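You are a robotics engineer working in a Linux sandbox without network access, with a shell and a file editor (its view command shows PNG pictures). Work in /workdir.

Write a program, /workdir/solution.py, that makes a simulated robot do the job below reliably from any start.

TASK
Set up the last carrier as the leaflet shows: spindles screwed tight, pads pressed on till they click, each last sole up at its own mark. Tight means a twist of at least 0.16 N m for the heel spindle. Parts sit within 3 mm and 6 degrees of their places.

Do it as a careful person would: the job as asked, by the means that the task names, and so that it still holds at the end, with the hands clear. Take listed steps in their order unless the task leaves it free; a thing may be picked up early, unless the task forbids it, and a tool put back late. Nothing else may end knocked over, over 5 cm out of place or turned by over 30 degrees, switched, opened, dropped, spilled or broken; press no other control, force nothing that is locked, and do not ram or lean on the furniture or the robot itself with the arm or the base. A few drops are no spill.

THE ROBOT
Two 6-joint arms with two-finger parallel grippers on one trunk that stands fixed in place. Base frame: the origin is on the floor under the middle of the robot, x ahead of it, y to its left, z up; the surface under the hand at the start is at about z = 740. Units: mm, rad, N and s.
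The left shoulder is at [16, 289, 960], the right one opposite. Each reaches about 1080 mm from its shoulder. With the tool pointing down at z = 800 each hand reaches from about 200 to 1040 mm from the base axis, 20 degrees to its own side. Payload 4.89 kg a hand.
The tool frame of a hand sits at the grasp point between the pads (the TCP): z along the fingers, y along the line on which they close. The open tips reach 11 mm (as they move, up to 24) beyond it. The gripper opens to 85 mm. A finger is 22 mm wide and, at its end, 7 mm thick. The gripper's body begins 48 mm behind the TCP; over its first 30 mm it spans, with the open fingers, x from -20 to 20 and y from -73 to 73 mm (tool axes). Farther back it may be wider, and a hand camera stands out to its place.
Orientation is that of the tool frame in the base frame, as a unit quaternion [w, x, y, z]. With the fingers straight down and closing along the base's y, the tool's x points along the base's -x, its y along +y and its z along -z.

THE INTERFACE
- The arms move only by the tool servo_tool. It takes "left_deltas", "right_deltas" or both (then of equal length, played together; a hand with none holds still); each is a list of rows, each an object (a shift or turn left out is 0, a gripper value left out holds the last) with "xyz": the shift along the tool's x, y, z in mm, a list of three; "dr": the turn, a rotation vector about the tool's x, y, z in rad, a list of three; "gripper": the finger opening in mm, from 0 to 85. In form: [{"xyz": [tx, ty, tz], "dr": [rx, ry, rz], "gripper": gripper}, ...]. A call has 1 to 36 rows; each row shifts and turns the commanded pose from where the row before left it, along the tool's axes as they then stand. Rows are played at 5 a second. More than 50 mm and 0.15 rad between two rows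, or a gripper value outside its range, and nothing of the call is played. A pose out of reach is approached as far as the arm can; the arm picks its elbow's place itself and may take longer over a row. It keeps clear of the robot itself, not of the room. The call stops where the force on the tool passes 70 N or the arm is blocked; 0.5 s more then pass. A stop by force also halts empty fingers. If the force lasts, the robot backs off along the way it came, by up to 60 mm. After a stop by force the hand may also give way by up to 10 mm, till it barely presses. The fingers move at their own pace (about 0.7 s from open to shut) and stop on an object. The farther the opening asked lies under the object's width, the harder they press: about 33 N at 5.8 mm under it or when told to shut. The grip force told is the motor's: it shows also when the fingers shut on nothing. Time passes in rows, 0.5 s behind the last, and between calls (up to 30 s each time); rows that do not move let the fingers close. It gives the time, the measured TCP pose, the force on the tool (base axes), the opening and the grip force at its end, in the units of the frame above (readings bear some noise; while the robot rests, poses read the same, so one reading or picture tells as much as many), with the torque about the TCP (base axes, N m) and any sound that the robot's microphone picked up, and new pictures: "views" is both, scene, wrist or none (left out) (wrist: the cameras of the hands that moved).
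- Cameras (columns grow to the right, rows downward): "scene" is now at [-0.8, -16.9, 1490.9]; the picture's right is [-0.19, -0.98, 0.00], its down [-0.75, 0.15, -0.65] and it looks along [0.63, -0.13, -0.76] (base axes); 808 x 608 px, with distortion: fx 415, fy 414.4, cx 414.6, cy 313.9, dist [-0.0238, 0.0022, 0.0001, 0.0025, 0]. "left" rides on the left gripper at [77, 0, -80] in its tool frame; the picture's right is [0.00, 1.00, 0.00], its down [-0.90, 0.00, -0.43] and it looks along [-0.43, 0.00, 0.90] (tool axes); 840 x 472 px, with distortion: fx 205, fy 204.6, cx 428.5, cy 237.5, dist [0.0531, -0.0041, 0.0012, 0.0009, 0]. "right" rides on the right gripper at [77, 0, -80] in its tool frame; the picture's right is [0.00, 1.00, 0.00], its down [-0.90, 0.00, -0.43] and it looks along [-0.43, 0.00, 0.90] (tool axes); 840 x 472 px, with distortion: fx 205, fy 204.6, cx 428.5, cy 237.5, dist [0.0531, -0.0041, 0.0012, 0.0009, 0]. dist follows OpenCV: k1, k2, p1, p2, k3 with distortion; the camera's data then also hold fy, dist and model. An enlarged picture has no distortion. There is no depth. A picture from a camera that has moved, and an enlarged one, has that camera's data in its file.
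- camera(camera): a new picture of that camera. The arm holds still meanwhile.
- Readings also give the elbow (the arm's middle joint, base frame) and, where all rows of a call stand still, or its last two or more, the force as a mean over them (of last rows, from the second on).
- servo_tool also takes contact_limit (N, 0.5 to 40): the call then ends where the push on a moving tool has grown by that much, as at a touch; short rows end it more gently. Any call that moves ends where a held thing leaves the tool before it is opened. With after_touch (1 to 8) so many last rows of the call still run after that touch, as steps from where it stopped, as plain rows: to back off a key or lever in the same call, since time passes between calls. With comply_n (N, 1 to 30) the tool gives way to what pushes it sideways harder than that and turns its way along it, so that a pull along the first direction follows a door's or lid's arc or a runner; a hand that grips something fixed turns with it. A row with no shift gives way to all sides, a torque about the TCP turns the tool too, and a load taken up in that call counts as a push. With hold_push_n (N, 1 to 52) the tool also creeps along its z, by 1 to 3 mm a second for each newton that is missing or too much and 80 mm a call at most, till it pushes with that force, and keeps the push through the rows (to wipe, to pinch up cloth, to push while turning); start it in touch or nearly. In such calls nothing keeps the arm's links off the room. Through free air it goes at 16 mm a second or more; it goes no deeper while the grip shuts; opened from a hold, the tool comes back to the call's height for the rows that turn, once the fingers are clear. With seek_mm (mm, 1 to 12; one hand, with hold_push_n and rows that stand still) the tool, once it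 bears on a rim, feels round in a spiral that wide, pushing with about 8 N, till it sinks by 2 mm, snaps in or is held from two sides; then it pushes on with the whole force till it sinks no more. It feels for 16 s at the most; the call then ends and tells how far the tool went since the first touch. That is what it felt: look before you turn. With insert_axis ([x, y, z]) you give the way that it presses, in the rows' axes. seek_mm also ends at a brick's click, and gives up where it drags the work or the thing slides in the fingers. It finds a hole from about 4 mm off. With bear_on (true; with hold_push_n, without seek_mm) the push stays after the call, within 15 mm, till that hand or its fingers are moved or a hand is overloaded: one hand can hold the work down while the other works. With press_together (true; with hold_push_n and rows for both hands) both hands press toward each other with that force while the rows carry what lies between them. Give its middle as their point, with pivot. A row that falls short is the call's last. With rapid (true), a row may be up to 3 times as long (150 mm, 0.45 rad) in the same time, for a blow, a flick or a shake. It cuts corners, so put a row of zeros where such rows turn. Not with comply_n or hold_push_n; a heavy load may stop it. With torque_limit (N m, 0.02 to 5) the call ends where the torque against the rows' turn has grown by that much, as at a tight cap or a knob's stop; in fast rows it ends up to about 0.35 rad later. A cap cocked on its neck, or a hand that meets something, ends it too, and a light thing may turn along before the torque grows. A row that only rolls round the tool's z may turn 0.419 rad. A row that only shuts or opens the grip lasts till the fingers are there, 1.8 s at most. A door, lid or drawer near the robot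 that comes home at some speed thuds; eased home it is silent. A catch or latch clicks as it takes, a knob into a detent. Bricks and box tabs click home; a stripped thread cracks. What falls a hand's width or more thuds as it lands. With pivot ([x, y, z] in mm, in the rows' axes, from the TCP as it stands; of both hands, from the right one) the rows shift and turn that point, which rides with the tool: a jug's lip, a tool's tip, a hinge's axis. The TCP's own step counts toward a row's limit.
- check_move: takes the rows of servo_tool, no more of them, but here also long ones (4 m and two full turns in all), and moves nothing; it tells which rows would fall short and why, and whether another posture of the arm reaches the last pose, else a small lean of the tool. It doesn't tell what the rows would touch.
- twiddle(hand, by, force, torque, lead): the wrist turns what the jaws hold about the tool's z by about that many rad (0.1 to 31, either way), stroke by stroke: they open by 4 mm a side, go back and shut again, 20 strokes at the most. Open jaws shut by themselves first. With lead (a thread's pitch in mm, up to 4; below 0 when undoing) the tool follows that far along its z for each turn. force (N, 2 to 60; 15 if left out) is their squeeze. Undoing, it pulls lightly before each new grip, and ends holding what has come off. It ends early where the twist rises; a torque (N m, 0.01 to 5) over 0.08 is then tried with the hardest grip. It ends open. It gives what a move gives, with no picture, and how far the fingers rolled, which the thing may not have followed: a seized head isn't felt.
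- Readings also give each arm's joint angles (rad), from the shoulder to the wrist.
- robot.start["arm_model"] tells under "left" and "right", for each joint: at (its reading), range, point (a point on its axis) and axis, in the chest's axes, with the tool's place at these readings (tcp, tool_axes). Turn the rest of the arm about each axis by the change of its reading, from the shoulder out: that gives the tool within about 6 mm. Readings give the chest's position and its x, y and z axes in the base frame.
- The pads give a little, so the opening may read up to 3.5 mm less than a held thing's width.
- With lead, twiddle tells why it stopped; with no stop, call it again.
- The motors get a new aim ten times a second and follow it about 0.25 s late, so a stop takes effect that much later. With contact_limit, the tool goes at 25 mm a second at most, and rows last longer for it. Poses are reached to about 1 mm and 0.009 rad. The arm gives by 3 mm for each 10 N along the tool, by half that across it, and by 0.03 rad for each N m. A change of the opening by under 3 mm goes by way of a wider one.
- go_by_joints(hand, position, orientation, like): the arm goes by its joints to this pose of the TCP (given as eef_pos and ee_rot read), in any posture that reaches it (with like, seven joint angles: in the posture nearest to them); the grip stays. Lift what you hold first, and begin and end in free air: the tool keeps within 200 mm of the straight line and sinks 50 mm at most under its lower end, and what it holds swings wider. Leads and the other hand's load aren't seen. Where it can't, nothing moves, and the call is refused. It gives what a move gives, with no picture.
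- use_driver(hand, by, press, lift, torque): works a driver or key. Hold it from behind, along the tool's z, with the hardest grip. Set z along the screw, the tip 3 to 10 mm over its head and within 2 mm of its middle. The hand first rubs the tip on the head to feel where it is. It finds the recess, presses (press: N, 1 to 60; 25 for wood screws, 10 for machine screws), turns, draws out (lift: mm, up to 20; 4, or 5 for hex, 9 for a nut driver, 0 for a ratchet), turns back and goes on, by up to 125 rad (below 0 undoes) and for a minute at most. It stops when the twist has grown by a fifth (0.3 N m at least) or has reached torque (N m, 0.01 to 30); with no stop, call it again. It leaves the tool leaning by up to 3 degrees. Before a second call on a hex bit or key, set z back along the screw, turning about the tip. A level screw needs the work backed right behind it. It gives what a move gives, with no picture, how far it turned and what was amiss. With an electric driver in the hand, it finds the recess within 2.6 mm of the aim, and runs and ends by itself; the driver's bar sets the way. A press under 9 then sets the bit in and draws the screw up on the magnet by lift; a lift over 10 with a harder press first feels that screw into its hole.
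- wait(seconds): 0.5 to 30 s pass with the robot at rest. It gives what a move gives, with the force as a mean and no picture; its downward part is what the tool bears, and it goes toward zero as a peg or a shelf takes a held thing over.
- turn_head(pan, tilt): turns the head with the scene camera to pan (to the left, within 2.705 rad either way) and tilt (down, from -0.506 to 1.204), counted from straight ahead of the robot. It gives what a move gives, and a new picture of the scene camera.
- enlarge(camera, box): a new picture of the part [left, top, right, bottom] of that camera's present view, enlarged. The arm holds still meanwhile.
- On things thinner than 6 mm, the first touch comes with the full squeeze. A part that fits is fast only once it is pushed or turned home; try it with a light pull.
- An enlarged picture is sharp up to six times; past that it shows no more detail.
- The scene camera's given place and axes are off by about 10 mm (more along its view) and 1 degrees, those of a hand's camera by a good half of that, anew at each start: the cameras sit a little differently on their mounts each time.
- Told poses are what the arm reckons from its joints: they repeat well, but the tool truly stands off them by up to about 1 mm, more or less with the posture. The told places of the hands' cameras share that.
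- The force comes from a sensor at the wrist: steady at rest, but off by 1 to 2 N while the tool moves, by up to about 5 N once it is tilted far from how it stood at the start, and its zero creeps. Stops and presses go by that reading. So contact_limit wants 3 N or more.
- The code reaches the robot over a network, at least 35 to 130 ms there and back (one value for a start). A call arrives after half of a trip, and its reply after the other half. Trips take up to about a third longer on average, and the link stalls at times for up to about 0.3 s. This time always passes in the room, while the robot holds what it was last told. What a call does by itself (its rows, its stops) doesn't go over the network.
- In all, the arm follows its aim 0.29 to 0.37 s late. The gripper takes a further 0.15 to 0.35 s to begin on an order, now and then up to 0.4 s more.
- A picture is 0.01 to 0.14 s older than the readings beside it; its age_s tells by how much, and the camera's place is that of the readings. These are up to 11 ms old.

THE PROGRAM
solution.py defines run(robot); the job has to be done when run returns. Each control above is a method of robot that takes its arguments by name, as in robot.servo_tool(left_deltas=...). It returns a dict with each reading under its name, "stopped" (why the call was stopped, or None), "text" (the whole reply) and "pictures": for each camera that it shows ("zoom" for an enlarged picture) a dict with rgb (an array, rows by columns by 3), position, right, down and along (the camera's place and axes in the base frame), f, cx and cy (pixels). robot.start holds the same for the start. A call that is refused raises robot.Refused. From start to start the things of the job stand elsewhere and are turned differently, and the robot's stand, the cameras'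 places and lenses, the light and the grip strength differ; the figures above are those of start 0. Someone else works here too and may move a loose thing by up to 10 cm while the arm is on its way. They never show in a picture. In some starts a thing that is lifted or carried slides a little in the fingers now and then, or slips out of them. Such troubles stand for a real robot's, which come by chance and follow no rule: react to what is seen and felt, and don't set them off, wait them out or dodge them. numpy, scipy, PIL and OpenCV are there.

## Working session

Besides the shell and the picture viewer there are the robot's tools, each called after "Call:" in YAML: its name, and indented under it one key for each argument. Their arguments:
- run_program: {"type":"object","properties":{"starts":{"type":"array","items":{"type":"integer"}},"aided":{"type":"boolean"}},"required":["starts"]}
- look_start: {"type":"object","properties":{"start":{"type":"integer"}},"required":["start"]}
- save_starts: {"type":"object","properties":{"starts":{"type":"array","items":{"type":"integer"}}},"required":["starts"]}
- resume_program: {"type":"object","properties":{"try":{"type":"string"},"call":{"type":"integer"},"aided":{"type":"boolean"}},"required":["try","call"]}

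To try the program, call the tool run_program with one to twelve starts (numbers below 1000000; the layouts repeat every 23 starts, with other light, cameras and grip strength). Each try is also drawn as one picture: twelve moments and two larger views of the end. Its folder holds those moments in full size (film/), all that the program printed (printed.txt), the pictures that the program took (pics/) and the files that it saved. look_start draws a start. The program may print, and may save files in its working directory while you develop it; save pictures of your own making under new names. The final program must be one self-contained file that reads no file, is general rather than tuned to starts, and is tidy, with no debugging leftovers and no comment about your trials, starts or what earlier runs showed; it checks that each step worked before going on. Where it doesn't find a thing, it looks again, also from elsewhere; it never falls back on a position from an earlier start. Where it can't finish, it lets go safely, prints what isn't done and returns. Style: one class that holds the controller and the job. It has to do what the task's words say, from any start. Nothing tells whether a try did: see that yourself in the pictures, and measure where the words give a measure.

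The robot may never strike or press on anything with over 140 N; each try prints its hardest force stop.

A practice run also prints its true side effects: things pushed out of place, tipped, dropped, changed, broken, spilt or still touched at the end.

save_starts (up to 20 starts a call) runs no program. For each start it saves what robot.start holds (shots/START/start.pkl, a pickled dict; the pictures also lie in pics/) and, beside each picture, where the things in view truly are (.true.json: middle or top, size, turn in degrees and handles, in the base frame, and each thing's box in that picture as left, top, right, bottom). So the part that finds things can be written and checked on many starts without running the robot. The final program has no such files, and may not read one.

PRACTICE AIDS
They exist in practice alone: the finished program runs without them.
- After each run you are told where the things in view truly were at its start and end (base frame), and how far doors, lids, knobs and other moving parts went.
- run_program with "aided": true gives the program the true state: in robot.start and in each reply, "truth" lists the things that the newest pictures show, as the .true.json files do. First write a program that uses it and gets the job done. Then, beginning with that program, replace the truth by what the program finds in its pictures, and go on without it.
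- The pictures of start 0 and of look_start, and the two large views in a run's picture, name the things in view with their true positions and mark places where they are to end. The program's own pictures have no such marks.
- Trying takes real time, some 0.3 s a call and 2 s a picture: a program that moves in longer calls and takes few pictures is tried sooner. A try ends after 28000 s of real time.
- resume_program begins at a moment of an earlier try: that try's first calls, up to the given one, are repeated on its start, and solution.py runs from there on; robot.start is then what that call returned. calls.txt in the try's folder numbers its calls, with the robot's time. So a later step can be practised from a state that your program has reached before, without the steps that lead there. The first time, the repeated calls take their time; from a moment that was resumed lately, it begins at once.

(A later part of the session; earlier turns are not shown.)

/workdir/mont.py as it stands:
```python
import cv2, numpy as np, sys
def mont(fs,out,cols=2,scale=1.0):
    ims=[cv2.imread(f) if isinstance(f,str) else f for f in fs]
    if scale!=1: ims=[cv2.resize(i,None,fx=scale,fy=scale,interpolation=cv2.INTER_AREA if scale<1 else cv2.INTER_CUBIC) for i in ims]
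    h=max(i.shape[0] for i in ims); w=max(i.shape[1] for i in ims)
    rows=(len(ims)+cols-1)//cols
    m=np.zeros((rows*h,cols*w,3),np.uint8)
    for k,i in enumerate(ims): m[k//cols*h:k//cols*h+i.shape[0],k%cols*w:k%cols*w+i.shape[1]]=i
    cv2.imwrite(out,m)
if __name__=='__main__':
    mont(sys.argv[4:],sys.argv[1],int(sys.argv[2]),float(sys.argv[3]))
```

```bash
cd /workdir; sed -n 290,540p src/p5_parts.py
```

```text
        for force in (6, 10):
            self.press(hand, T, force)
            if (self.tcp(hand) - T)[2, 3] < 2.5:
                return
        raise RuntimeError('the tag does not go in')

    def press(self, hand, T, force):
        """Pushes straight down, to a little under the height of T at the most."""
        self.feel(hand, shifted(self.tcp(hand), ((T - self.tcp(hand))[2, 3] - force / 3 - 2) * UP), force, step=2)

    def let_go(self, hand, T, placed=True):
        """Opens the fingers on a part that is now at T, and gives the part."""
        part, self.load[hand] = self.load[hand], None
        vars(part).update(pose=T, seat=T, placed=placed, hand=hand, grip=self.tcp(hand))
        self.fingers(hand, SOLE_OPENING if placed and part.kind == 'last' else part.opening)
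        return part

    def lay_down(self, hand, place):
        """Lays what the hand holds on the bench and lets go of it."""
        T = place @ inv(self.load[hand].in_hand)
        self.hover(hand, T, 50)
        self.move(hand, shifted(T, 50 * UP), shifted(T, 35 * UP), step=15)
        self.require_hold(hand)
        self.feel(hand, shifted(T, -12 * UP), 5, step=3)
        self.let_go(hand, place, placed=False)
        self.rise(hand, 60)

    def seen_at(self, part, T, view):
        """Whether the view shows a part that was set near T; its pose then is the one seen."""
        last = part.kind == 'last'
        anchor = apply(T, part.thimble if last else np.zeros(3))
        slack = [2, 2, 3, 0.03, 0.02, 0.15] if last else [2, 2, 0.05, 0.001, 0.001, 0.01]
        fits = []
        for rise, pitch in ((0, 0), (12, 0.08), (25, 0.13)) if last else ((0, 0),):
            part.pose = shifted(turned(T, -pitch * self.plate[:3, 0], anchor), rise * UP)
            quality = self.fit(part, [view], slack, 12 if last else 3, pose(p=anchor + rise * UP))
            if np.linalg.norm((apply(part.pose @ inv(T), anchor) - anchor)[:2]) < (8 if last else 3):
                fits.append((quality, part.pose))
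            if fits and fits[-1][0] > 0.85:
                break
        quality, seen = max(fits, key=lambda fit: fit[0], default=(0, T))
        found = quality > (0.55 if last else 0.45)
        part.pose = seen if found else T
        return found

    def confirm(self, part):
        """Backs away from a part that was set, and looks whether it sits on its seat."""
        hand = part.hand
        self.rise(hand, max(0, part.grip[2, 3] + 65 - self.tcp(hand)[2, 3]))
        if not self.seen_at(part, part.seat, self.view_of(hand, part)):
            raise RuntimeError(f'the {part.kind} is not seen on its seat')

    def fetch(self, kind, seat):
        """Gets a free part of that kind into a hand that can set it on the seat, a stray one first."""
        for _ in range(8):
            for hand, part in self.load.items():
                if part is not None:
                    return hand, part
            free = [part for part in self.resting() if part.kind == kind and not part.placed]
            cost, hand, T, part = cheapest((cost + 3 * (part.source is None), hand, T, part)
                                           for part in free for cost, hand, T in [self.plan(part, seat)])
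            if cost < np.inf:
                self.pick(hand, part, T)
                continue
            way = next(filter(None, (self.plan_turn(part, seat) for part in free)), None)
            if way is None:
                break
            if self.pick(way.giver, way.part, way.grip):
                self.lay_down(way.giver, way.place @ way.part.in_hand)
        raise RuntimeError(f'no {kind} can be brought there')

    # ---------------------------------------------------------------- spindles

    def stroke(self, hand, T, seat, points):
        """How far the tool can go clockwise round the seat's axis from T."""
        boxes = hand_boxes(KINDS['spindle'].opening)
        for angle in np.arange(0, 6.1, 0.15):
            ahead = turned(T, -(angle + 0.15) * UP, seat[:3, 3])
            if not self.reachable(hand, ahead, margin=0.04) or self.clearance([ahead], boxes, points) < 3:
                return angle
        return angle

    def turning_rows(self, hand, seat, angle, feed):
        """Rows that take the tool clockwise round the seat's axis and down by feed mm a turn."""
        T = self.tcp(hand)
        upright = T[2, 2] < -0.9995
        count = int(np.ceil(abs(angle) / (0.41 if upright else 0.14)))
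        step = angle / count
        if upright:
            return [{'dr': [0, 0, step], 'xyz': [0, 0, feed * step / 2 / np.pi]}] * count
        screw = pose(rot(-step * UP), -feed * step / 2 / np.pi * UP)
        return self.rows((T, seat @ screw @ inv(seat) @ T), 50, 0.15) * count

    def engage(self, hand, T):
        """Starts the held spindle's thread, which shows in that it then resists a light pull."""
        part = self.load[hand]
        points, misses = self.obstacles(), []
        while len(misses) < 12:
            spot = self.likeliest(T, misses)
            self.move(hand, shifted(spot, (part.depth + 4) * UP), step=4)
            free = self.force(hand)[2]
            if not self.feel(hand, shifted(spot, 4 * UP), 4, step=1.5):
                raise RuntimeError('the spindle does not meet the plate')
            seat = pose(p=apply(self.tcp(hand) @ part.in_hand, [0, 0, 0]) * [1, 1, 0])
            angle = self.stroke(hand, self.tcp(hand), seat, points)
            press = {'xyz': (-1.2 * UP @ self.tcp(hand)[:3, :3]).tolist()}
            self.servo(hand, [press] + self.turning_rows(hand, seat, angle, 0.8 * PITCH))
            low = self.tcp(hand)
            self.servo(hand, [{'xyz': (1.2 * UP @ low[:3, :3]).tolist()}] * 3)
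            if self.force(hand)[2] < free - 3:
                self.servo(hand, [{'xyz': (-2.4 * UP @ low[:3, :3]).tolist()}, STILL])
                return
            misses += [spot[:3, 3]] * 2
            self.move(hand, shifted(low, 6 * UP))
            self.servo(hand, self.turning_rows(hand, seat, -angle, 0) + [STILL])
        raise RuntimeError('the thread does not catch')

    def screw_home(self, spindle):
        """Runs a started spindle down, stroke by stroke, and tightens it."""
        hand, seat, points, (height, ahead) = spindle.hand, spindle.seat, self.obstacles(spindle), spindle.pinch
        options = []
        for lean, yaw in itertools.product(LEANS[:7], AROUND):
            T = downward(seat[:3, 3] + (spindle.pose[2, 3] + height) * UP, yaw, lean) @ pose(p=-ahead * UP)
            if self.reachable(hand, T, shifted(T, 10 * UP), margin=0.04) and cheapest(options)[0] > -5.5:
                options.append((abs(lean) - self.stroke(hand, T, seat, points), T))
        cost, start = cheapest(options)[:2]
        if cost > -1:
            raise RuntimeError('no room to turn the spindle')
        angle = self.stroke(hand, start, seat, points)
        if max(tilt(start), tilt(self.tcp(hand))) > 0.03:
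            self.rise(hand, 25)
            self.travel(hand, shifted(start, 10 * UP))
        else:
            self.wind_back(hand, seat, start)
        self.move(hand, start, step=5)
        for _ in range(int(55 / angle) + 1):
            if not self.gripping(spindle, self.fingers(hand, spindle.width - 3.5) - 1.5):
                raise RuntimeError('the spindle is not between the fingers')
            tight = self.servo(hand, self.turning_rows(hand, seat, angle, PITCH), torque_limit=0.1)['stopped']
            sunk = min(self.wound(hand, start) / (2 * np.pi) * PITCH, spindle.pose[2, 3] + 0.5)
            start, spindle.pose = shifted(start, -sunk * UP), shifted(spindle.pose, -sunk * UP)
            self.fingers(hand, spindle.width + 9)
            self.wind_back(hand, seat, start)
            self.move(hand, start, step=5)
            if spindle.pose[2, 3] < (5 if tight else 0) and self.tighten(hand, spindle, seat):
                return self.confirm(spindle)
        raise RuntimeError('the spindle does not get tight')

    def wound(self, hand, start):
        """How far the tool has gone round clockwise from the start."""
        return (heading(start[:3, 1]) - heading(self.tcp(hand)[:3, 1]) + 0.08) % (2 * np.pi) - 0.08

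    def wind_back(self, hand, seat, start):
        if self.wound(hand, start) > 0.05:
            self.servo(hand, self.turning_rows(hand, seat, -self.wound(hand, start), 0))

    def tighten(self, hand, part, seat):
        """Twists with the hardest grip, step by step; tells whether the twist came up."""
        zero = np.mean([self.servo(hand, [STILL])[hand + '_moment'][2] for _ in range(3)])
        start = self.tcp(hand)
        self.fingers(hand, part.width - 12)
        twists = [0.]
        while len(twists) < 22 and np.mean(twists[-2:]) < 0.27:
            rows = self.turning_rows(hand, seat, 0.02 if max(twists) > 0.1 else 0.04, PITCH)
            twists.append(self.servo(hand, rows + [STILL])[hand + '_moment'][2] - zero)
            if len(twists) > 8 and max(twists) < 0.1:
                break
        self.fingers(hand, part.width + 9)
        if np.mean(sorted(twists)[-3:]) > 0.21 or np.mean(twists[-2:]) >= 0.27:
            return True
        self.move(hand, start)
        return False

    def set_spindle(self, column):
        hole = new_part('hole', self.plate @ pose(p=[column, SPINDLE_ROW, 0]))
        hand, spindle = self.fetch('spindle', hole.pose)
        self.engage(hand, self.line_up(hand, hole, np.eye(4)))
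        held = self.tcp(hand) @ spindle.in_hand
        self.let_go(hand, pose(p=(hole.pose + held)[:3, 3] * [0.5, 0.5, 0]))
        spindle.pose = shifted(spindle.seat, (spindle.depth - 1) * UP)
        return spindle

    # ---------------------------------------------------------------- posts, pads and the tag

    def set_post(self, column):
        hole = new_part('hole', self.plate @ pose(p=[column, POST_ROW, 0]))
        hand, _ = self.fetch('post', hole.pose)
        return self.drop_in(hand, hole, np.eye(4))

    def placed_at(self, kind, x, y):
        for part in self.parts:
            if part.kind == kind and part.placed and np.linalg.norm((inv(self.plate) @ part.pose)[:2, 3] - [x, y]) < 20:
                return part
        raise RuntimeError(f'its {kind} is missing')

    def set_pad(self, column):
        post = self.placed_at('post', column, POST_ROW)
        shoulder = pose(p=post.profile[1][1] * UP)
        hand, _ = self.fetch('pad', post.pose @ shoulder)
        T = self.line_up(hand, post, shoulder)
        self.insert(hand, T, 3)
        if not self.clicked():
            self.press(hand, T, 16)
        return self.let_go(hand, post.pose @ shoulder)

    def click_home(self, pad):
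        """Presses on a pad that has not clicked yet."""
        top = apply(pad.seat, pad.profile[-1][1] * UP)
        if not self.clicked() and not self.press_on(pad.hand, top, (22, 35), lambda _: self.clicked()):
            raise RuntimeError('the pad did not click')
        self.confirm(pad)

    def clicked(self):
        return 'click' in self.sounds or 'snap' in self.sounds

    def press_on(self, hand, point, forces, done):
        """Presses on a point with the tips of the shut fingers, harder each time, till done(tips' height)."""
        T = self.tcp(hand)
        tips = apply(T, corners(hand_boxes(0)[[0, 4]]))
        lowest = tips[tips[:, 2] < tips[:, 2].min() + 1.5].mean(0)
        T = shifted(T, point - lowest)
        self.rise(hand, max(0, T[2, 3] + 40 - self.tcp(hand)[2, 3]))
        self.move(hand, shifted(T, (self.tcp(hand) - T)[2, 3] * UP), grip=0)
        for force in forces:
            self.feel(hand, shifted(T, -20 * UP), force, step=2)
            if done((self.tcp(hand) - T)[2, 3]):
                break
        else:
            force = None
        self.rise(hand, 20)
        self.fingers(hand, 60)
        return force is not None

    def set_tag(self):
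        slot = new_part('slot', self.plate @ pose(p=SLOT))
        hand, _ = self.fetch('tag', shifted(slot.pose, SLOT_TOP * UP))
        return self.drop_in(hand, slot, pose(p=SLOT_TOP * UP))

    def check_tag(self, tag):
        """Looks at the tag's face to see whether it stands upright on the bottom of the slot."""
        self.rise(tag.hand, max(0, tag.grip[2, 3] + 65 - self.tcp(tag.hand)[2, 3]))
        turn = heading(tag.seat[:3, 1]) + 0.4 * np.sin(2 * len(self.troubles))
        view = self.view_from_above(apply(tag.seat, tag.middle), 190, 200, turn, 130)
        twins = [moved(tag, tag.seat @ pose(rot(lean * EY), 15 * abs(lean) * UP)) for lean in (0, 0.3, -0.3)]
        cost, seen = cheapest((-self.fit(twin, [view], [2, 1, 2, 0.03, 0.1, 0.01], 4, tag.seat), twin.pose)
                              for twin in twins)
        if -cost < 0.55:
            raise RuntimeError('the tag is not seen in the slot')
        if abs(rotvec(inv(tag.seat) @ seen)[1]) > 0.08 or (seen - tag.seat)[2, 3] > 3:
            tag.pose, tag.placed = seen, False
            raise RuntimeError('the tag does not sit right')
```

```bash
cd /workdir; cat src/p6_lasts.py src/p7_job.py src/p9_end.py
```

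```text
    # ---------------------------------------------------------------- lasts

    def backed_off(self, last, grip):
        """The grip, drawn back till the gripper's body is clear of the last."""
        while self.clearance([grip], hand_boxes(85)[8:], last.rings.reshape(-1, 3)) < 3:
            grip = grip @ pose(p=-1.5 * UP)
        return grip

    def side_grips(self, last, leans):
        """Grips (lean, tool in the last's frame) across sole and instep of a lying last; lean is toward the heel."""
        up = np.sign(last.pose[2, 1])
        for lean, flip in itertools.product(leans, (0, np.pi)):
            R = (rot(up * lean * UP) @ np.array([EX, up * UP, -up * EY]).T
                 @ rot(0.2 * up * max(lean, 0) * EX) @ rot((flip - 0.3 * up) * UP))
            grip = self.backed_off(last, pose(R, [16, 0, -20]))
            if abs(grip[1, 3]) < 7:
                yield lean, grip

    def sole_grips(self, last):
        """Grips (cost, tool in the last's frame) across the waist, from the side of the sole."""
        for x, lean, flip in itertools.product((-28, -36, -44, -52), (0, 0.15, 0.3, 0.45), (0, np.pi)):
            grip = self.backed_off(last, pose(rot(lean * EY) @ rot(flip * UP), [x, 0, -24]))
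            yield (BALANCE - x) / 20, grip

    def lifting(self, hand, T, points):
        """The cost of taking or leaving a lying last with the tool at T."""
        cost = self.strain(hand, T, shifted(T, 55 * UP))
        if cost == np.inf or self.headroom(T, hand_boxes(60)) < 2:
            return np.inf
        return cost + self.crowding(hand, [shifted(T, rise * UP) for rise in (0, 20, 40, 60)], 85, points)

    def hands_apart(self, side, sole):
        """The room between the two grippers while one takes the last from the other."""
        points = filled(np.concatenate([hand_boxes(52), hand_boxes(70)[:8]]), 7)
        way = [inv(side) @ sole @ pose(p=-back * UP) for back in (0, 15, 30, 60)]
        return self.clearance(way, hand_boxes(SOLE_OPENING), points)

    def meeting(self, giver, side, sole, points):
        """The best (cost, pose of the last) at which it can pass from one grip to the other."""
        options, back = [], pose(p=-90 * UP)
        for x, yaw, roll in itertools.product((-330, 0, 330), AROUND[::2], (0, -0.35, 0.35, -0.7, 0.7)):
            last = pose(rot(yaw * UP) @ rot((np.pi + roll) * EX), [x, -40, 215])
            A, B = last @ side, last @ sole
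            if A[2, 2] < 0.05 and self.reachable(giver, A) and self.arm_room(giver, [A, A @ back], points) > 10:
                cost = (abs(roll) + 0.5 * (x == 0) + self.strain(giver, A, A @ back, other=B)
                        + self.strain(OTHER[giver], B, B @ back, other=A))
                options.append((cost, last))
        return cheapest(options)[:2]

    def plan_pass(self, last, seat):
        """The best way for one hand to lift the last and the other to set it on its seat, if there is one."""
        points, options = self.obstacles(last), []
        for giver in HANDS:
            sides = [(abs(lean) + self.lifting(giver, last.pose @ side, points), side)
                     for lean, side in self.side_grips(last, (0, -0.2, -0.4, 0.2))]
            sides = [option for option in sides if option[0] < np.inf]
            soles = [(cost + self.setting(OTHER[giver], last, inv(sole), seat)[0], sole)
                     for cost, sole in (self.sole_grips(last) if sides else ())]
            options += [(a + b, giver, side, sole) for a, side in sides for b, sole in soles if b < np.inf]
        for _, giver, side, sole in sorted(options, key=lambda option: option[0]):
            if self.hands_apart(side, sole) > 5:
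                cost, place = self.meeting(giver, side, sole, points)
                if cost < 1.5:
                    return Record(giver=giver, side=side, sole=sole, place=place)
        return None

    def room_on_mat(self, last, T, points):
        """How far a last that lies at T is from the mat's edges and all else."""
        hull = skin(last, T)[::3]
        plate = outside(apply(inv(self.plate), hull), -PLATE_HALF, PLATE_HALF).min()
        return min(plate, 25 - outside(hull, *MAT_EDGES).max(), points.query(hull, distance_upper_bound=30)[0].min())

    def plan_relay(self, last, seat):
        """A way to lay the last down where it can be passed on from, if there is one."""
        points, start = self.obstacles(last), last.pose
        grips = [(abs(lean) + self.lifting(hand, start @ side, points), hand, side)
                 for lean, side in self.side_grips(last, (0, 0.2, 0.35, 0.5, 0.6, -0.3, -0.5)) for hand in HANDS]
        grips = sorted((grip for grip in grips if grip[0] < np.inf), key=lambda grip: grip[0])[:3]
        tree, options = KDTree(points), []
        for spot, yaw in itertools.product(LAST_SPOTS, AROUND if grips else ()):
            T = lying(spot, yaw, -np.sign(start[2, 1]))
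            room = self.room_on_mat(last, T, tree)
            if room > 15:
                options += [(cost + self.lifting(hand, T @ side, points) - room / 50, hand, side, T)
                            for cost, hand, side in grips]
        for cost, hand, side, T in sorted(options, key=lambda option: option[0]):
            if cost < np.inf and self.plan_pass(moved(last, T), seat):
                return Record(giver=hand, side=side, sole=None, place=T)
        return None

    def heel_grips(self, last):
        """Grips (cost, tool pose) that reach flat over the heel of a lying last, round its waist and instep."""
        up, hull = np.sign(last.pose[2, 1]), skin(last, last.pose)
        for x, yaw, lean in itertools.product((-6, -14, -22), (0.6, 0.75), (0.9, 1.)):
            T = downward(apply(last.pose, [x, 0, -7]), heading(last.pose[:3, 0]) + up * yaw, lean)
            T = T @ pose(rot((np.pi + 0.45 * up) * UP), -8 * UP)
            while self.clearance([T], hand_boxes(85), hull) < 1:
                T = shifted(T, UP)
            yield abs(x + 12) / 20 + abs(yaw - 0.75) + abs(lean - 1), T

    def plan_drag(self, last):
        """The best (cost, hand, grip, pull) for drawing a last toward the arm that is nearest to it."""
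        hand = min(HANDS, key=lambda hand: np.linalg.norm(self.root(hand) - last.pose[:3, 3]))
        toward, points = unit((self.root(hand) - last.pose[:3, 3]) * [1, 1, 0]), self.obstacles(last)
        tree, options = KDTree(points), []
        pulls = [length * level(angle) for angle in AROUND for length in (30, 60, 90, 120)]
        pulls = [pull for pull in pulls if pull @ toward > 15
                 and min(self.room_on_mat(last, shifted(last.pose, s * pull), tree) for s in (0.5, 1)) > 10]
        for (cost, T), pull in itertools.product(self.heel_grips(last), pulls):
            cost += self.strain(hand, T, shifted(T, 55 * UP), shifted(T, pull)) - pull @ toward / 50
            if cost < cheapest(options)[0]:
                way = [shifted(T, share * pull + rise * UP) for share in (0, 0.5, 1) for rise in (-5, 30)]
                options.append((cost + self.crowding(hand, way, 85, points), hand, T, pull))
        return cheapest(options)

    def drag(self, last):
        """Draws a last that is out of reach over the mat by its heel."""
        cost, hand, T, pull = self.plan_drag(last)
        if cost == np.inf:
            raise RuntimeError('the last is out of reach')
        T = self.approach(hand, last, T)
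        if T is None:
            return
        self.feel(hand, shifted(T, -6 * UP), 5, step=3)
        self.move(hand, shifted(self.tcp(hand), 3 * UP))
        self.fingers(hand, 63)
        self.servo(hand, self.rows((self.tcp(hand), shifted(self.tcp(hand), pull)), 6, 1) + [STILL])
        self.fingers(hand, 85)
        self.rise(hand, 50)
        last.pose = shifted(last.pose, pull)
        self.search(last)

    def measure_last(self, hand, slack=(8, 4, 8, 0.08, 0.15, 0.08)):
        """Measures with both hands' cameras how this hand holds the last."""
        last, tool = self.load[hand], self.tcp(hand)
        self.require_hold(hand)
        views = [self.look(camera, apply(tool @ last.in_hand, last.middle), 560) for camera in (hand, OTHER[hand])]
        for slides in ([(0, 0)], itertools.product((0, 12, 24), np.linspace(-0.9, 0.9, 13))):
            quality, in_hand = self.sight_load(hand, views, slack, slides, 14., tool[:3, 2])
            if quality > 0.72:
                break
        if quality < 0.5:
            raise RuntimeError('the last is not seen in the hand')
        last.in_hand = in_hand
        last.glimpse = self.glimpse(hand, views[0])

    def glimpse(self, hand, view):
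        """How the held last shows to the hand's own camera and fingers, for telling later whether it slid."""
        quality, in_hand = self.sight_load(hand, [view], [3, 2, 3, 0.002, 0.002, 0.002], reach=6.)
        return Record(quality=quality, place=in_hand[:3, 3], opening=self.opening(hand))

    def check_last(self, hand, view):
        """Tells whether the held last may have slid; if so, both hands meet again to measure it."""
        last = self.load[hand]
        then, now = last.glimpse, self.glimpse(hand, view)
        if (then and now.quality > 0.6 * then.quality and abs(now.opening - then.opening) < 0.3
                and np.linalg.norm(now.place - then.place) < 3):
            return False
        self.travel(hand, last.way.place @ inv(last.in_hand))
        self.travel(OTHER[hand], last.way.watch, grip=85)
        self.measure_last(hand, (8, 0.1, 8, 0.001, 0.15, 0.001))
        self.park(OTHER[hand])
        return True

    def pass_last(self, last):
        """Passes the last from the hand that lifted it to the other, which takes it from the sole."""
        way = last.way
        giver, taker = way.giver, OTHER[way.giver]
        self.park(taker)
        self.travel(giver, way.place @ inv(last.in_hand))
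        self.require_hold(giver)
        self.travel(taker, way.place @ way.sole @ pose(p=-80 * UP), grip=SOLE_OPENING)
        self.measure_last(giver)
        if self.hands_apart(inv(last.in_hand), way.sole) < 0:
            raise RuntimeError('the last has slid too far to be passed on')
        grip = self.tcp(giver) @ last.in_hand @ way.sole
        backs = [back for back in (70, 55) if self.reachable(taker, grip @ pose(p=-back * UP))][:1] + [40]
        self.move(taker, *(grip @ pose(p=-back * UP) for back in backs), step=15)
        if self.feel(taker, grip, 6) or not self.gripping(last, self.fingers(taker, last.width - 12)):
            raise RuntimeError('the other hand did not get hold of the last')
        last.in_hand = inv(self.tcp(taker)) @ self.tcp(giver) @ last.in_hand
        self.load = {giver: None, taker: last}
        self.fingers(giver, 70)
        way.watch, last.glimpse = self.tcp(giver) @ pose(p=-90 * UP), None
        self.move(giver, way.watch, step=15)
        self.fingers(giver, 85)
        self.measure_last(taker)
        self.rise(taker, 20)

    def bring_last(self, last, spindle, seat):
        """Gets the last sole up into the hand that can set it on the spindle, and gives that hand."""
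        for _ in range(16):
            hand = self.holder(last)
            if hand is None:
                last.way = self.plan_pass(last, spindle.pose @ seat) or self.plan_relay(last, spindle.pose @ seat)
                if last.way is None:
                    self.drag(last)
                    continue
                if last.way.sole is not None:
                    self.inspect(OTHER[last.way.giver], spindle, spindle.pose @ seat @ last.way.sole)
                self.pick(last.way.giver, last, last.pose @ last.way.side)
            elif hand != last.way.giver:
                self.park(OTHER[hand])
                return hand
            elif last.way.sole is None:
                self.lay_down(hand, last.way.place)
            else:
                self.pass_last(last)
        raise RuntimeError('the last cannot be brought within reach')

    def inspect(self, hand, part, T):
        """Fits a part on the plate in a view from over the tool pose T."""
        self.hover(hand, T, 50, 85)
        self.relocate(part, self.view_of(hand, part))

    def thread_on(self, hand, T):
        """Feels for the spindle's pin with the held last, giving way to the side where it binds.

        A push on the rim tips the last in the fingers and so draws its thimble toward the heel;
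        the search therefore begins a little toward the toe.
        """
        last = self.load[hand]
        spot = shifted(T, self.plate[:3, :2] @ [(0, 1.8, -1.8)[last.misses % 3], 2])
        last.glimpse = None
        self.move(hand, shifted(spot, (last.depth + 4) * UP), step=4)
        free = self.force(hand)
        for tries in range(6):
            self.feel(hand, shifted(spot, (last.depth - 13) * UP), 3.5 + tries / 4, step=1)
            self.require_hold(hand)
            here = self.tcp(hand)
            if (here - T)[2, 3] < last.depth - 10:
                return self.push_home(hand, T, free)
            push = (self.force(hand) - free) * [1, 1, 0]
            spot = shifted(T, (here - T)[:3, 3] * [1, 1, 0] + 0.7 * push / max(1.5, np.linalg.norm(push)))
            self.move(hand, shifted(spot, (here - T)[2, 3] * UP))
        last.misses += 1
        raise RuntimeError('the last does not go on its spindle')

    def push_home(self, hand, T, free):
        """Pushes the held last down its pin; where it jams, the hand eases off and shifts, to the heel first."""
        across, along = self.plate[:3, :2].T
        stride, heights = -1.8, []
        for force in (7, 9, 12, 12, 12, 15, 15, 15, 15):
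            self.press(hand, T, force)
            self.require_hold(hand)
            heights.append((self.tcp(hand) - T)[2, 3])
            if heights[-1] < 1.5 or heights[-1] < 6 and len(heights) > 3 and np.ptp(heights[-3:]) < 1:
                return
            push = self.force(hand) - free
            if push @ along * np.sign(stride) < -5:
                stride = -stride
            shift = 1.5 * UP + stride * along + np.clip(push @ across / 5, -0.8, 0.8) * across
            self.move(hand, shifted(self.tcp(hand), shift))
        raise RuntimeError('the last jams on its spindle')

    def set_last(self):
        """Sets the last that is in hand, or else the nearest free one, on its spindle."""
        def remoteness(part):
            return self.holder(part) is None, min(np.linalg.norm(self.root(hand) - part.pose[:3, 3]) for hand in HANDS)

        last = min((part for part in self.parts if part.kind == 'last' and not part.placed), key=remoteness)
        spindle = self.placed_at('spindle', last.column, SPINDLE_ROW)
        R = self.plate[:3, :3] @ np.array([EY, EX, -UP]).T
        seat = inv(pose(spindle.pose[:3, :3])) @ pose(R, LAST_SEAT * UP - R @ last.thimble)
        hand = self.bring_last(last, spindle, seat)
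        self.thread_on(hand, self.line_up(hand, spindle, seat))
        last.home = False
        return self.let_go(hand, spindle.pose @ seat)

    def straighten(self, last, trim):
        """Takes a last that sits askew, lifts its toe off the pad and sets it down straight but for the trim."""
        hand, grip = last.hand, last.pose @ last.way.sole
        T = turned(last.seat, trim * UP, apply(last.seat, last.thimble)) @ last.way.sole
        self.travel(hand, shifted(grip, 60 * UP), SOLE_OPENING)
        self.feel(hand, grip, 6)
        free = self.force(hand)
        if not self.gripping(last, self.fingers(hand, last.width - 12)):
            raise RuntimeError('the fingers missed the last')
        self.load[hand], last.placed, last.in_hand = last, False, inv(last.way.sole)
        height = max(0, (self.tcp(hand) - T)[2, 3]) + 8
        self.feel(hand, shifted(self.tcp(hand), 8 * UP), 20, step=2)
        self.move(hand, shifted(T, height * UP), step=1.5, turn=0.02)
        self.push_home(hand, T, free)
        self.let_go(hand, last.seat)

    def seat_last(self, last):
        """Presses a last home on its spindle, and sets it straight where it sits askew."""
        trim = None
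        for allowed in (1.5, 1.5, 1.8, 2.1, 2.4):
            if not last.home:
                last.home = self.press_on(last.hand, apply(last.seat, HEEL), (12, 20, 32), lambda height: height < 2)
            self.confirm(last)
            aside = apply(inv(last.seat) @ last.pose, last.middle)[1] - last.middle[1]
            last.home = last.home and (apply(last.pose, last.thimble) - apply(last.seat, last.thimble))[2] < 2.5
            if last.home and abs(aside) < allowed:
                return
            trim = 0. if trim is None else trim + np.clip(aside / 85, -0.03, 0.03)
            self.straighten(last, trim)
        raise RuntimeError('the last does not sit right on its spindle')

    def revisit(self, column):
        """Goes back over the last at this mark, which the later work may have shifted."""
        last = next(part for part in self.parts if part.kind == 'last' and part.column == column)
        if not last.placed:
            return self.set_last()
        self.hover(last.hand, last.grip, 65, SOLE_OPENING)
        return last

    # ---------------------------------------------------------------- the job

    def put_back(self, into_rack=True):
        """Sets down what a hand holds where it was taken from; a last that is sole up, where there is room."""
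        for hand, part in [(hand, part) for hand, part in self.load.items() if part]:
            if part.kind == 'last' and hand != part.way.giver:
                tree = KDTree(self.obstacles())
                places = (pose(rot(yaw * UP) @ rot((np.pi + roll) * EX), [*spot, MAT + THIMBLE[2]])
                          for spot, yaw, roll in itertools.product(LAST_SPOTS, AROUND[::2], (0.3, -0.3)))
                self.lay_down(hand, cheapest((self.strain(hand, T @ inv(part.in_hand))
                                              - self.room_on_mat(part, T, tree), T) for T in places)[1])
                part.lost = True
            elif into_rack and part.stub[1] and part.source[2, 2] > 0.99:
                self.drop_in(hand, Record(kind='rack', pose=part.source), np.eye(4)).placed = False
                self.rise(hand, 60)
            else:
                self.lay_down(hand, part.source)

    def free_hands(self):
        """Notes what has slipped out of the fingers, and draws the hands back from the work and each other."""
        for hand in sorted(HANDS, key=lambda hand: self.load[hand] is not None):
            part, T = self.load[hand], self.tcp(hand)
            if part is not None and not self.gripping(part, self.fingers(hand, part.width - 12)):
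                part.pose, part.lost, self.load[hand] = T @ part.in_hand, True, None
            if self.load[hand] is None and not self.parked(hand):
                self.fingers(hand, self.opening(hand) + 16)
            if T[2, 3] < 170 or self.load[hand] is None and self.load[OTHER[hand]] and not self.parked(hand):
                away = UP if T[2, 3] < 170 else -T[:3, 2]
                self.servo(hand, self.rows((T, shifted(T, 80 * away)), 5, 1), contact_limit=15)

    def take_stock(self, part):
        """Sorts things out after a trouble; tells whether the part, if one was set, is still in its place."""
        self.free_hands()
        if any(self.load.values()) and len(self.troubles) % 3:
            return False
        self.put_back()
        self.follow_plate()
        if part is not None and part.placed:
            view = self.view_from_above(apply(part.pose, part.middle), 260, 400, len(self.troubles))
            part.lost = not self.seen_at(part, part.pose, view)
        for stray in self.parts:
            if stray.lost:
                self.search(stray)
        if part is not None and part.placed:
            self.hover(part.hand, part.grip, 60, 60)
        return part is not None and part.placed

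    def attempt(self, bring, finish):
        """Brings a part to its seat and finishes it there, taking stock and going on after a trouble."""
        self.troubles, self.plate_checked, part = [], False, None
        while True:
            try:
                if not (self.troubles and self.take_stock(part)):
                    part = bring()
                return finish(part)
            except self.mishaps as trouble:
                self.troubles.append(str(trouble))
                if len(self.troubles) == 10 or self.troubles[-5:].count(str(trouble)) == 5:
                    raise

    def steps(self):
        """The leaflet's steps as (name, bring, finish)."""
        rows = (('heel spindle', self.set_spindle, self.screw_home), ('toe post', self.set_post, self.confirm),
                ('toe pad', self.set_pad, self.click_home))
        return ([(f'{name} {number}', partial(bring, column), finish)
                 for name, bring, finish in rows for number, column in enumerate(COLUMNS, 1)]
                + [('lot tag', self.set_tag, self.check_tag)]
                + [(f'last {number}', self.set_last, self.seat_last) for number in range(1, 5)]
                + [(f'check at mark {number}', partial(self.revisit, column), self.seat_last)
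                   for number, column in enumerate(COLUMNS, 1)])

    def prepare(self):
        self.find_plate()
        self.survey(self.calibrate('left') + self.calibrate('right'))

    def withdraw(self):
        """Puts down what the hands still hold, and takes them away from the bench."""
        chores = [self.free_hands, self.put_back, partial(self.put_back, into_rack=False)]
        for chore in chores + [partial(self.park, hand) for hand in HANDS]:
            try:
                chore()
            except self.mishaps as trouble:
                print(f'While withdrawing: {trouble}.')

    def work(self):
        steps = self.steps()
        try:
            self.prepare()
            while steps:
                self.attempt(*steps[0][1:])
                steps.pop(0)
            print('The carrier is set up.')
        except self.mishaps as trouble:
            print(f'Stopped because {trouble}. Not done: {", ".join(step[0] for step in steps)}.')
        self.withdraw()


def run(robot):
    LastCarrierJob(robot).work()
```

```bash
cd /workdir; ./lg 024_start28 375 425 | cut -c1-230; echo; ./lg 024_start27 325 365 | cut -c1-230
```

```text
375 screw_home/tighten l 2 [156.3 -53.1 30.6] F [0.1 0.1 0.4] w 27.5 23.8
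376 screw_home/tighten l 2 [156.3 -53.1 30.6] F [-0.4 0.1 0.6] w 27.5 23.4
377 screw_home/tighten l 2 [156.3 -53.1 30.6] F [0.1 0 0.7] w 27.5 24.2
378 screw_home/tighten l 2 [156.3 -53.1 30.6] F [-0.3 0 0.3] w 27.3 24.2
379 tighten/fingers l 2 [156.3 -53.1 30.7] F [-0.1 0 0.4] w 36.7 0.1
380 rise/move l 5 [156.1 -53.2 102.5] F [-0.1 -0.2 0.2] w 36.7 0.0
381 look left confirm/view_of
 fit seen_at spindle 0.66 [156.43 -53.24 0] moved [0.04 -0.23 0] [0 0 0]
SAVED 4 at call 381
383 travel/move l 26 [-299.8 -760.6 355.6] F [0.1 -0.5 0.4] w 36.7 0.0
385 travel/move r 19 [261.1 -183.5 120.3] F [-0.5 -1.3 1] w 36.5 0.0
386 look right approach/view_of
 fit settle post 0.86 [262.29 -182.44 8] moved [3.07 -0.03 0] [0 0 0]
387 approach/move r 4 [264.9 -182.3 99.0] F [0 -0.7 1.5] w 36.5 0.1
388 pick/feel r 10 {7} [264.5 -182.1 52.3] F [-0.2 -0.6 1.3] w 36.5 0.1
389 pick/move r 3 [263.4 -182.6 51.5] F [-0.1 -0.8 1.3] w 36.5 0.0
390 take/fingers r 2 [263.4 -182.7 51.6] F [-0.3 -0.8 1.5] w 19.7 23.3
391 rise/move r 7 [263.9 -182.9 87.2] F [-0.1 -0.6 -0.5] w 19.7 23.7
TROUBLE Traceback (most recent call last):
392 free_hands/fingers r 2 [263.9 -182.9 87.1] F [-0.1 -0.6 -0.5] w 19.7 23.8
393 take_stock/free_hands r 16 {15} [264.0 -183.2 167.0] F [-0.4 -0.9 -0.5] w 19.7 24.0
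TROUBLE Traceback (most recent call last):
394 free_hands/fingers r 2 [263.9 -183.1 166.8] F [0 -0.9 -0.6] w 19.7 23.0
395 take_stock/free_hands r 16 {15} [264.5 -183.1 245.4] F [0.4 -0.6 -0.7] w 19.7 23.9
TROUBLE Traceback (most recent call last):
396 free_hands/fingers r 2 [264.5 -183.1 245.6] F [0.1 -0.5 -0.7] w 19.7 23.5
398 travel/move r 6 [256.0 -174.1 102.6] F [-0.3 -0.6 -0.2] w 19.7 24.3
399 look right drop_in/line_up
 sight check_hold post 0.64 in tool [9.83 -0.59 43.33] moved [0.21 -0.59 0.85] [0 0 0]
 sight check_hold post 0.66 in tool [9.92 -0.5 43.54] moved [0.23 -0.49 1.08] [0 0 0]
400 line_up/move r 3 [263.5 -176.4 102.9] F [-0.3 -0.3 -0.2] w 19.7 23.4
401 line_up/feel r 7 {6} [264 -175.4 68.9] F [0.3 -0.8 -0.2] w 19.7 23.6
402 drop_in/feel r 13 {4} [263.6 -175.3 64.2] F [-0.1 -0.7 1.4] w 19.7 23.8 TOUCH6 
403 insert/move r 6 [263.4 -182.4 68.1] F [0.1 -0.6 -0.6] w 19.7 24.1
404 insert/feel r 8 {9.0} [263.1 -182.7 51.2] F [0.5 -1.5 2.1] w 19.7 24.1 TOUCH8 
405 let_go/fingers r 2 [263.1 -182.7 51.3] F [0.2 -1.3 1.9] w 35.9 0.1
406 rise/move r 4 [263.6 -182.9 111.0] F [0.6 -0.8 1.5] w 35.9 0.0
408 travel/move r 16 [-0.5 -32.3 337.1] F [-0.5 -0.5 0.8] w 85.3 0.1
409 look right follow_plate/view_from_above
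 fit follow_plate plate 0.99 [0.43 -0.85 0] moved [0.43 -0.85 0] [0 0 0]
411 travel/move r 13 [263.7 -182.4 120.1] F [-0.2 -1.1 1] w 36.5 0.0
412 look right approach/view_of
 fit settle post 0.81 [261.99 -180.79 8] moved [-0.3 1.66 0] [0 0 0]
413 approach/move r 4 [264.0 -179.8 100.0] F [-0.5 -0.8 1.2] w 36.5 0.1
414 pick/feel r 10 {7} [264.0 -179.6 51.7] F [-0.7 -0.7 1.4] w 36.5 0.1
415 pick/move r 3 [264.1 -179.6 51.6] F [-0.5 -0.9 1.4] w 36.5 0.0
416 take/fingers r 2 [263.4 -180.1 51.8] F [0.2 -1.1 1.6] w 20.0 23.5
417 rise/move r 7 [263.7 -180.6 87.4] F [-0.2 -0.7 -0.3] w 20.0 23.9
419 travel/move r 17 [-152.9 85.8 76.7] F [-0.3 -0.7 1] w 19.7 24.2
420 look right drop_in/line_up
 sight check_hold post 0.34 in tool [8.73 -0.04 43.54] moved [0.18 -0.04 0.67] [0 0 0]
 sight check_hold post 0.68 in tool [13.87 -0.08 63.12] moved [5.32 -0.08 20.25] [0 0 0]
TROUBLE Traceback (most recent call last):
421 free_hands/fingers r 2 [-152.9 85.8 76.7] F [-0.2 -0.6 1.6] w 19.7 23.7
422 take_stock/free_hands r 16 {15} [-151.8 85.1 126.2] F [-0.5 -0.9 -0.1] w 19.7 24.0 right hand out of reach, approached as far as the arm can: row 11 (row 11: joint 3 at its end (1 is at the shoulder); short by 6.0 mm and 0.0 r
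TROUBLE Traceback (most recent call last):
423 free_hands/fingers r 2 [-151.8 85.1 125.8] F [-0.2 -0.8 -0.1] w 19.7 24.1
424 withdraw/free_hands r 16 {15} [-150.1 84.6 145.3] F [-0.2 -0.8 -0.5] w 19.7 23.9 right hand out of reach, approached as far as the arm can: row 5 (row 5: joint 3 at its end (1 is at the shoulder); short by 6.0 mm and 0.0 rad)

325 screw_home/tighten l 2 [155.5 -53.1 31.1] F [0.5 0.4 -0.1] w 28.1 42.6
326 screw_home/tighten l 2 [155.5 -53.1 31.1] F [0 0.7 0] w 28.1 42.9
327 screw_home/tighten l 2 [155.5 -53.1 31.1] F [0.5 0.1 0.4] w 28.1 43.0
328 screw_home/tighten l 2 [155.5 -53.1 31.1] F [0.4 0.1 0.2] w 28.1 42.5
329 screw_home/tighten l 2 [155.5 -53.1 31.1] F [0.2 0.1 -0.1] w 28.1 42.6
330 screw_home/tighten l 2 [155.5 -53.1 31.1] F [0.4 0.2 -0.5] w 28.1 43.2
331 tighten/fingers l 2 [155.5 -53.1 31.1] F [0.4 0.4 -0.2] w 36.8 0.1
332 rise/move l 5 [155.2 -53.2 102.8] F [0.1 0 0] w 36.8 0.0
333 look left confirm/view_of
 fit seen_at spindle 0.70 [155.53 -53.13 0] moved [0.05 -0.26 0] [0 0 0]
SAVED 4 at call 333
335 travel/move l 9 [321.3 -182.4 119.2] F [-0.1 0 0.2] w 36.8 0.0
336 look left approach/view_of
 fit settle post 0.87 [320.98 -181.86 8] moved [0.74 0.57 0] [0 0 0]
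337 approach/move l 4 [322.2 -180.2 100.0] F [0.2 0.3 0.4] w 36.8 0.1
338 pick/feel l 10 {7} [323.6 -181.6 51.6] F [0.1 0.5 0.4] w 36.8 0.1
339 pick/move l 3 [322.2 -180.2 51.8] F [0.3 0.1 0.4] w 36.8 0.0
340 take/fingers l 2 [322.5 -180.3 52.0] F [0.3 -0.4 0.9] w 19.7 43.3
341 rise/move l 7 [322.4 -180.5 87.5] F [0.1 0.3 -1.1] w 19.7 42.9
TROUBLE Traceback (most recent call last):
342 free_hands/fingers l 2 [322.4 -180.5 87.3] F [0.3 0.4 -1.5] w 19.7 43.4
343 take_stock/free_hands l 16 {15} [322.6 -180.2 166.8] F [0.1 0.4 -1.6] w 19.7 43.5
TROUBLE Traceback (most recent call last):
344 free_hands/fingers l 2 [322.6 -180.2 166.7] F [0 0.3 -1.5] w 19.7 42.6
345 take_stock/free_hands l 16 {15} [322.6 -179.8 245.8] F [0.3 0.4 -0.7] w 19.7 42.8
TROUBLE Traceback (most recent call last):
346 free_hands/fingers l 2 [322.6 -179.8 245.8] F [0.2 0.2 -1.1] w 19.7 42.7
348 travel/move l 6 [315.4 -176.1 103.0] F [0.3 0.8 -1.7] w 19.7 43.1
349 look left drop_in/line_up
 sight check_hold post 0.70 in tool [9.23 -0.98 44.21] moved [0.34 -0.97 1.32] [0 0 0]
 sight check_hold post 0.71 in tool [9.3 -0.99 44.37] moved [0.35 -0.98 1.49] [0 0 0]
350 line_up/move l 3 [322.8 -174.1 103.2] F [0.1 0.5 -1.1] w 19.7 43.0
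351 line_up/feel l 7 {6} [323.3 -174.7 69.5] F [0.1 0.5 -0.9] w 19.7 42.8
352 drop_in/feel l 13 {4} [323.2 -174.2 64.8] F [0.3 -0.1 0.5] w 19.7 41.9 TOUCH6 
353 insert/move l 6 [322.3 -181.7 69.0] F [0.2 0.4 -1.3] w 19.7 42.7
354 insert/feel l 9 {9.0} [323.2 -180.7 51.9] F [-1.1 -0.8 2.4] w 19.7 42.6
355 let_go/fingers l 2 [323.2 -180.7 51.9] F [0.1 0.3 0.8] w 35.7 0.1
356 rise/move l 4 [323.5 -181.0 111.0] F [0.3 0.1 0.4] w 35.7 0.1
358 travel/move l 25 [-298.9 -712.9 357.8] F [0.2 -0.5 -0.1] w 35.7 0.1
360 travel/move r 29 [0.2 30.5 338.5] F [0.3 -0.8 0] w 85.3 0.1
361 look right follow_plate/view_from_above
 fit follow_plate plate 1.00 [-0.06 -0.45 0] moved [-0.06 -0.45 0] [0 0 0]
363 travel/move r 13 [319.1 -182.4 118.9] F [0.7 -0.6 -0.4] w 36.0 0.1
364 look right approach/view_of
 fit settle post 0.77 [318.74 -181.9 8] moved [-2.24 -0.04 0] [0 0 0]
365 approach/move r 4 [316.8 -183.4 99.9] F [0.4 -0.8 -0.4] w 36.0 0.0
```

```bash
cd /workdir; cat dev/wrap.py; cat dev/d5.py; cat dev/u.py; ls runs/024_start28
```

```text
import pickle, time, traceback
np.set_printoptions(precision=2, suppress=True, linewidth=170)
class Dev(LastCarrierJob):
    count = 0
    def log(self, *a):
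        with open('log.txt', 'a') as f: print(f"{self.state['clock']:7.1f}", *a, file=f)
    def call(self, control, **kw):
        r = super().call(control, **kw); Dev.count += 1
        if r.get('truth'): self.truth = r['truth']
        if control == 'servo_tool':
            h = 'left' if 'left_deltas' in kw else 'right'; T = self.tcp(h)
            extra = [l[:200] for l in r['text'].split('\n') if not l.startswith(('left_', 'right_', 'chest', 'head', 'clock', 'truth')) and 'joints allow' not in l]
            import sys; who = [f.name for f in traceback.extract_stack()[:-1] if f.name not in ('servo', 'call')][-3:]
            self.log(Dev.count, '/'.join(who), h[0], len(kw[h + '_deltas']), {k: v for k, v in kw.items() if 'deltas' not in k} or '', T[:3, 3], 'F', (np.array(r.get(h + '_mean force', r[h + '_contact_force'])) @ self.frame[h][:3, :3]).round(1), 'M', (np.array(r[h + '_moment']) @ self.frame[h][:3, :3]), 'w', r[h + '_opening'], r[h + '_gripper_force'], *extra)
        return r
    def feasible(self, hand, poses):
        ok = super().feasible(hand, poses); Dev.count += 1
        if not ok: self.log(Dev.count, 'INFEASIBLE', hand, len(poses), poses[-1][:3, 3])
        return ok
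    def borne_out(self, part, view):
        m = apply(part.pose, part.middle); ok = super().borne_out(part, view); self.log(Dev.count, 'BORNE', part.kind, ok, m, apply(part.pose, part.middle), part.pose[:3, 2], f'{LastCarrierJob.fit(self, moved(part, part.pose), [self.last_view], RIGID, 2):.2f}'); return ok
    def look(self, camera, point=None, span=None):
        v = super().look(camera, point, span); who = '/'.join([f.name for f in traceback.extract_stack()[:-1]][-2:])
        d = {k: x for k, x in vars(v).items() if k != 'rgb'}; d['raw'] = cv2.imencode('.jpg', v.raw, [1, 97])[1]; d.update(who=who, point=point, gains=self.gains[camera], truth=getattr(self, 'truth', None), frame=self.frame[camera])
        pickle.dump(d, open(f'view_{Dev.count:04d}.pkl', 'wb')); self.log(Dev.count, 'look', camera, who); v.n = Dev.count; self.last_view = v
        return v
    def fit(self, part, views, slack, reach=6., axes=None):
        T0 = part.pose; q = super().fit(part, views, slack, reach, axes); who = [f.name for f in traceback.extract_stack()[:-1]]
        if 'discover' not in who and who[-1] != 'sight_load':
            self.log('  fit', who[-1], part.kind, f'{q:.2f}', part.pose[:3, 3], 'moved', apply(part.pose, part.middle) - apply(T0, part.middle), rotvec(part.pose @ inv(T0)))
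            self.fits.append((getattr(views[0], 'n', 0), who[-1], part.kind, part.colour, getattr(part, 'foot', None), part.pose, q)); pickle.dump(self.fits, open('fits.pkl', 'wb'))
        return q
    fits = []
    def sight_load(self, hand, views, *a, **k):
        q, T = super().sight_load(hand, views, *a, **k); part = self.load[hand]; start = part.in_hand
        self.log('  sight', traceback.extract_stack()[-2].name, part.kind, f'{q:.2f}', 'in tool', T[:3, 3], 'moved', apply(T, part.middle) - apply(start, part.middle), rotvec(T @ inv(start)))
        self.fits.append((getattr(views[0], 'n', 0), 'sight', part.kind, part.colour, getattr(part, 'foot', None), self.tcp(hand) @ T, q)); pickle.dump(self.fits, open('fits.pkl', 'wb'))
        return q, T
    def save(self, name):
        d = {k: v for k, v in vars(self).items() if k not in ('robot', 'state')}
        pickle.dump((Dev.count, d), open(f'state_{name}.pkl', 'wb')); self.log('SAVED', name, 'at call', Dev.count); print(name, Dev.count, round(self.state['clock']), end='; ')
    def restore(self, path):
        Dev.count, d = pickle.load(open(path, 'rb')); vars(self).update(d)
        for p in self.parts:
            n = new_part(p.kind, p.pose, p.colour, getattr(p, 'foot', None)); vars(p).update({k: v for k, v in vars(n).items() if k not in ('placed', 'lost')})
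class Full(Dev):
    done = 0
    def prepare(self):
        super().prepare(); self.save('0')
    def attempt(self, bring, finish):
        def guard(f):
            def g(*a):
                try: return f(*a)
                except Exception as e:
                    print(f'[step {self.done + 1} call {Dev.count}: {str(e)[:110]}]'); self.log('TROUBLE', traceback.format_exc()); raise
            return g
        self.take_stock = guard(partial(Dev.take_stock, self))
        try: super().attempt(guard(bring), guard(finish))
        finally: del self.take_stock
        self.done += 1; self.save(str(self.done))
    def search(self, part):
        self.log('SEARCH', part.kind, part.pose[:3, 3]); super().search(part); self.log('FOUND', part.pose[:3, 3], part.pose[:3, 2])
    def save(self, name):
        d = {k: v for k, v in vars(self).items() if k not in ('robot', 'state', 'mishaps', 'troubles', 'take_stock', 'last_view')}
        pickle.dump((Dev.count, d), open(f'state_{name}.pkl', 'wb')); self.log('SAVED', name, 'at call', Dev.count)
    def withdraw(self):
        try:
            if not any(self.load.values()):
                for x in (-104, 104): self.view_from_above(np.array([x, 0, 60.]), 300, 420)
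        except Exception as e: print('final views', e)
        super().withdraw()
def run(robot):
    j = Full(robot); t = time.time(); j.work(); print('clock', round(j.state['clock']), 'wall', round(time.time() - t))
import sys, glob, pickle; sys.path[:0]=['/workdir']
from job import *
from mont import mont
np.set_printoptions(precision=2, suppress=True, linewidth=170)
def bgr(a): return np.ascontiguousarray(np.clip(a,0,255).astype(np.uint8)[...,::-1])
def fake(n=2):
    class R: start=pickle.load(open(f'/workdir/shots/{n}/start.pkl','rb')); Refused=NotImplementedError
    return LastCarrierJob(R)
def views(run,who=''):
    out=[]
    for f in sorted(glob.glob(f'/workdir/runs/{run}/view_*.pkl')):
        v=Record(**pickle.load(open(f,'rb')))
        if who not in v.who: continue
        v.raw=cv2.imdecode(v.raw,1); v.rgb=cv2.GaussianBlur(v.raw.astype(np.float32),(0,0),0.7)*v.gains; v.n=int(f[-8:-4]); v.run=run; out.append(screens(v))
    return out
def state(run,name):
    j=fake(int(run.split('start')[1])%23 if int(run.split('start')[1])%23<12 else 2); vars(j).update(pickle.load(open(f'/workdir/runs/{run}/state_{name}.pkl','rb'))[1])
    return j
def dots(im,uv,c=(0,0,255),r=1):
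    for u in np.reshape(uv,(-1,2)):
        if np.abs(u).max()<5000: cv2.circle(im,(int(round(u[0]*8)),int(round(u[1]*8))),r*8,c,1,cv2.LINE_AA,3)
    return im
def truthT(v,name):
    return [(t,apply(inv(v.frame),t['centre'])) for t in v.truth if name in t['name']]
def screens(v):
    v.screens=[(inv(v.pose)@inv(v.frame)@T,hand_boxes(o)) for T,o in v.hands.values()]; return v
def draw(im,j,part,v,c=(0,255,0),s=1):
    e=j.contour(part,part.pose,v); ok=j.in_sight(v,e.at)
    for p in project(v,e.at[ok])*s+(s-1)/2: cv2.circle(im,(int(round(p[0])),int(round(p[1]))),0,c,-1)
    return im
def crop(j,part,v,size=240,half=None):
    uv=project(v,apply(part.pose,part.rings.reshape(-1,3))); c=(uv.min(0)+uv.max(0))/2; h=half or np.ptp(uv,axis=0).max()*0.65+5; s=size/2/h
    M=np.array([[s,0,size/2-s*c[0]],[0,s,size/2-s*c[1]]]); im=cv2.warpAffine(bgr(v.rgb*(150/max(np.percentile(v.rgb,80),40))),M,(size,size),flags=cv2.INTER_CUBIC)
    e=j.contour(part,part.pose,v); ok=j.in_sight(v,e.at)
    for p in project(v,e.at[ok])@M[:,:2].T+M[:,2]: cv2.circle(im,(int(round(p[0])),int(round(p[1]))),0,(0,255,0),-1)
    return im
def label(im,t): cv2.putText(im,t,(3,12),0,0.42,(255,255,255),1); return im
STANDS={0:(760,-146,-134),1:(797,-33,-135),2:(690,-68,-135),3:(832,-68,-135),5:(797,-104,-135),7:(486,490,-90),9:(726,-104,-135)}
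def put(j,h,T):
    B=j.frame[h]@T; x,y,z,w=Rotation.from_matrix(B[:3,:3]).as_quat(); j.state[h+'_eef_pos']=B[:3,3]; j.state[h+'_ee_rot']=[w,x,y,z]
def bench(n,pads=((-206,-204),(-121,-204),(199,-157),(130,-177))):
    j=fake(); x,y,a=STANDS[n] if n in STANDS else n; j.frame={k:pose(rot(np.radians(a)*UP),[x,y,761]) for k in j.frame}; j.plate=np.eye(4); j.parts=[]
    for h in HANDS: put(j,h,j.parking_pose(h))
    for x in (260,320,380,440): j.parts+=[new_part('spindle',pose(p=[-x,-182,8])),new_part('post',pose(p=[x,-182,8]))]
    j.parts+=[new_part('pad',pose(p=[*p,-12])) for p in pads]+[new_part('tag',pose(p=[0,-182.5,2]))]
    for c,f,x in (('blue','L',-410),('yellow','L',-280),('blue','R',280),('yellow','R',410)): j.parts.append(new_part('last',lying((x,4.5),np.radians(98 if f=='R' else 82),1 if f=='R' else -1),c,f))
    for p,x in zip(j.parts[-4:],(52,-156,156,-52)): p.column=x
    j.fixtures=[block(110,18,-12,8)+[s*350,-182,0] for s in (1,-1)]+[block(28,12,-12,2)+[0,-182,0]]
    return j
def desc(T): return f'tilt {np.arccos(-T[2,2].clip(-1,1)):.2f} yaw {np.degrees(heading(-T[:3,0])):.0f}'
calls.txt
film
film.png
fits.pkl
log.txt
pics
printed.txt
solution.py
state_0.pkl
state_1.pkl
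state_2.pkl
state_3.pkl
state_4.pkl
view_0007.pkl
view_0012.pkl
view_0015.pkl
view_0018.pkl
view_0021.pkl
view_0026.pkl
view_0029.pkl
view_0032.pkl
view_0035.pkl
view_0040.pkl
view_0043.pkl
view_0046.pkl
view_0049.pkl
view_0052.pkl
view_0057.pkl
view_0060.pkl
view_0065.pkl
view_0078.pkl
view_0083.pkl
view_0086.pkl
view_0094.pkl
view_0157.pkl
view_0160.pkl
view_0168.pkl
view_0225.pkl
view_0228.pkl
view_0236.pkl
view_0306.pkl
view_0309.pkl
view_0317.pkl
view_0381.pkl
view_0386.pkl
view_0399.pkl
view_0409.pkl
view_0412.pkl
view_0420.pkl
view_0427.pkl
```

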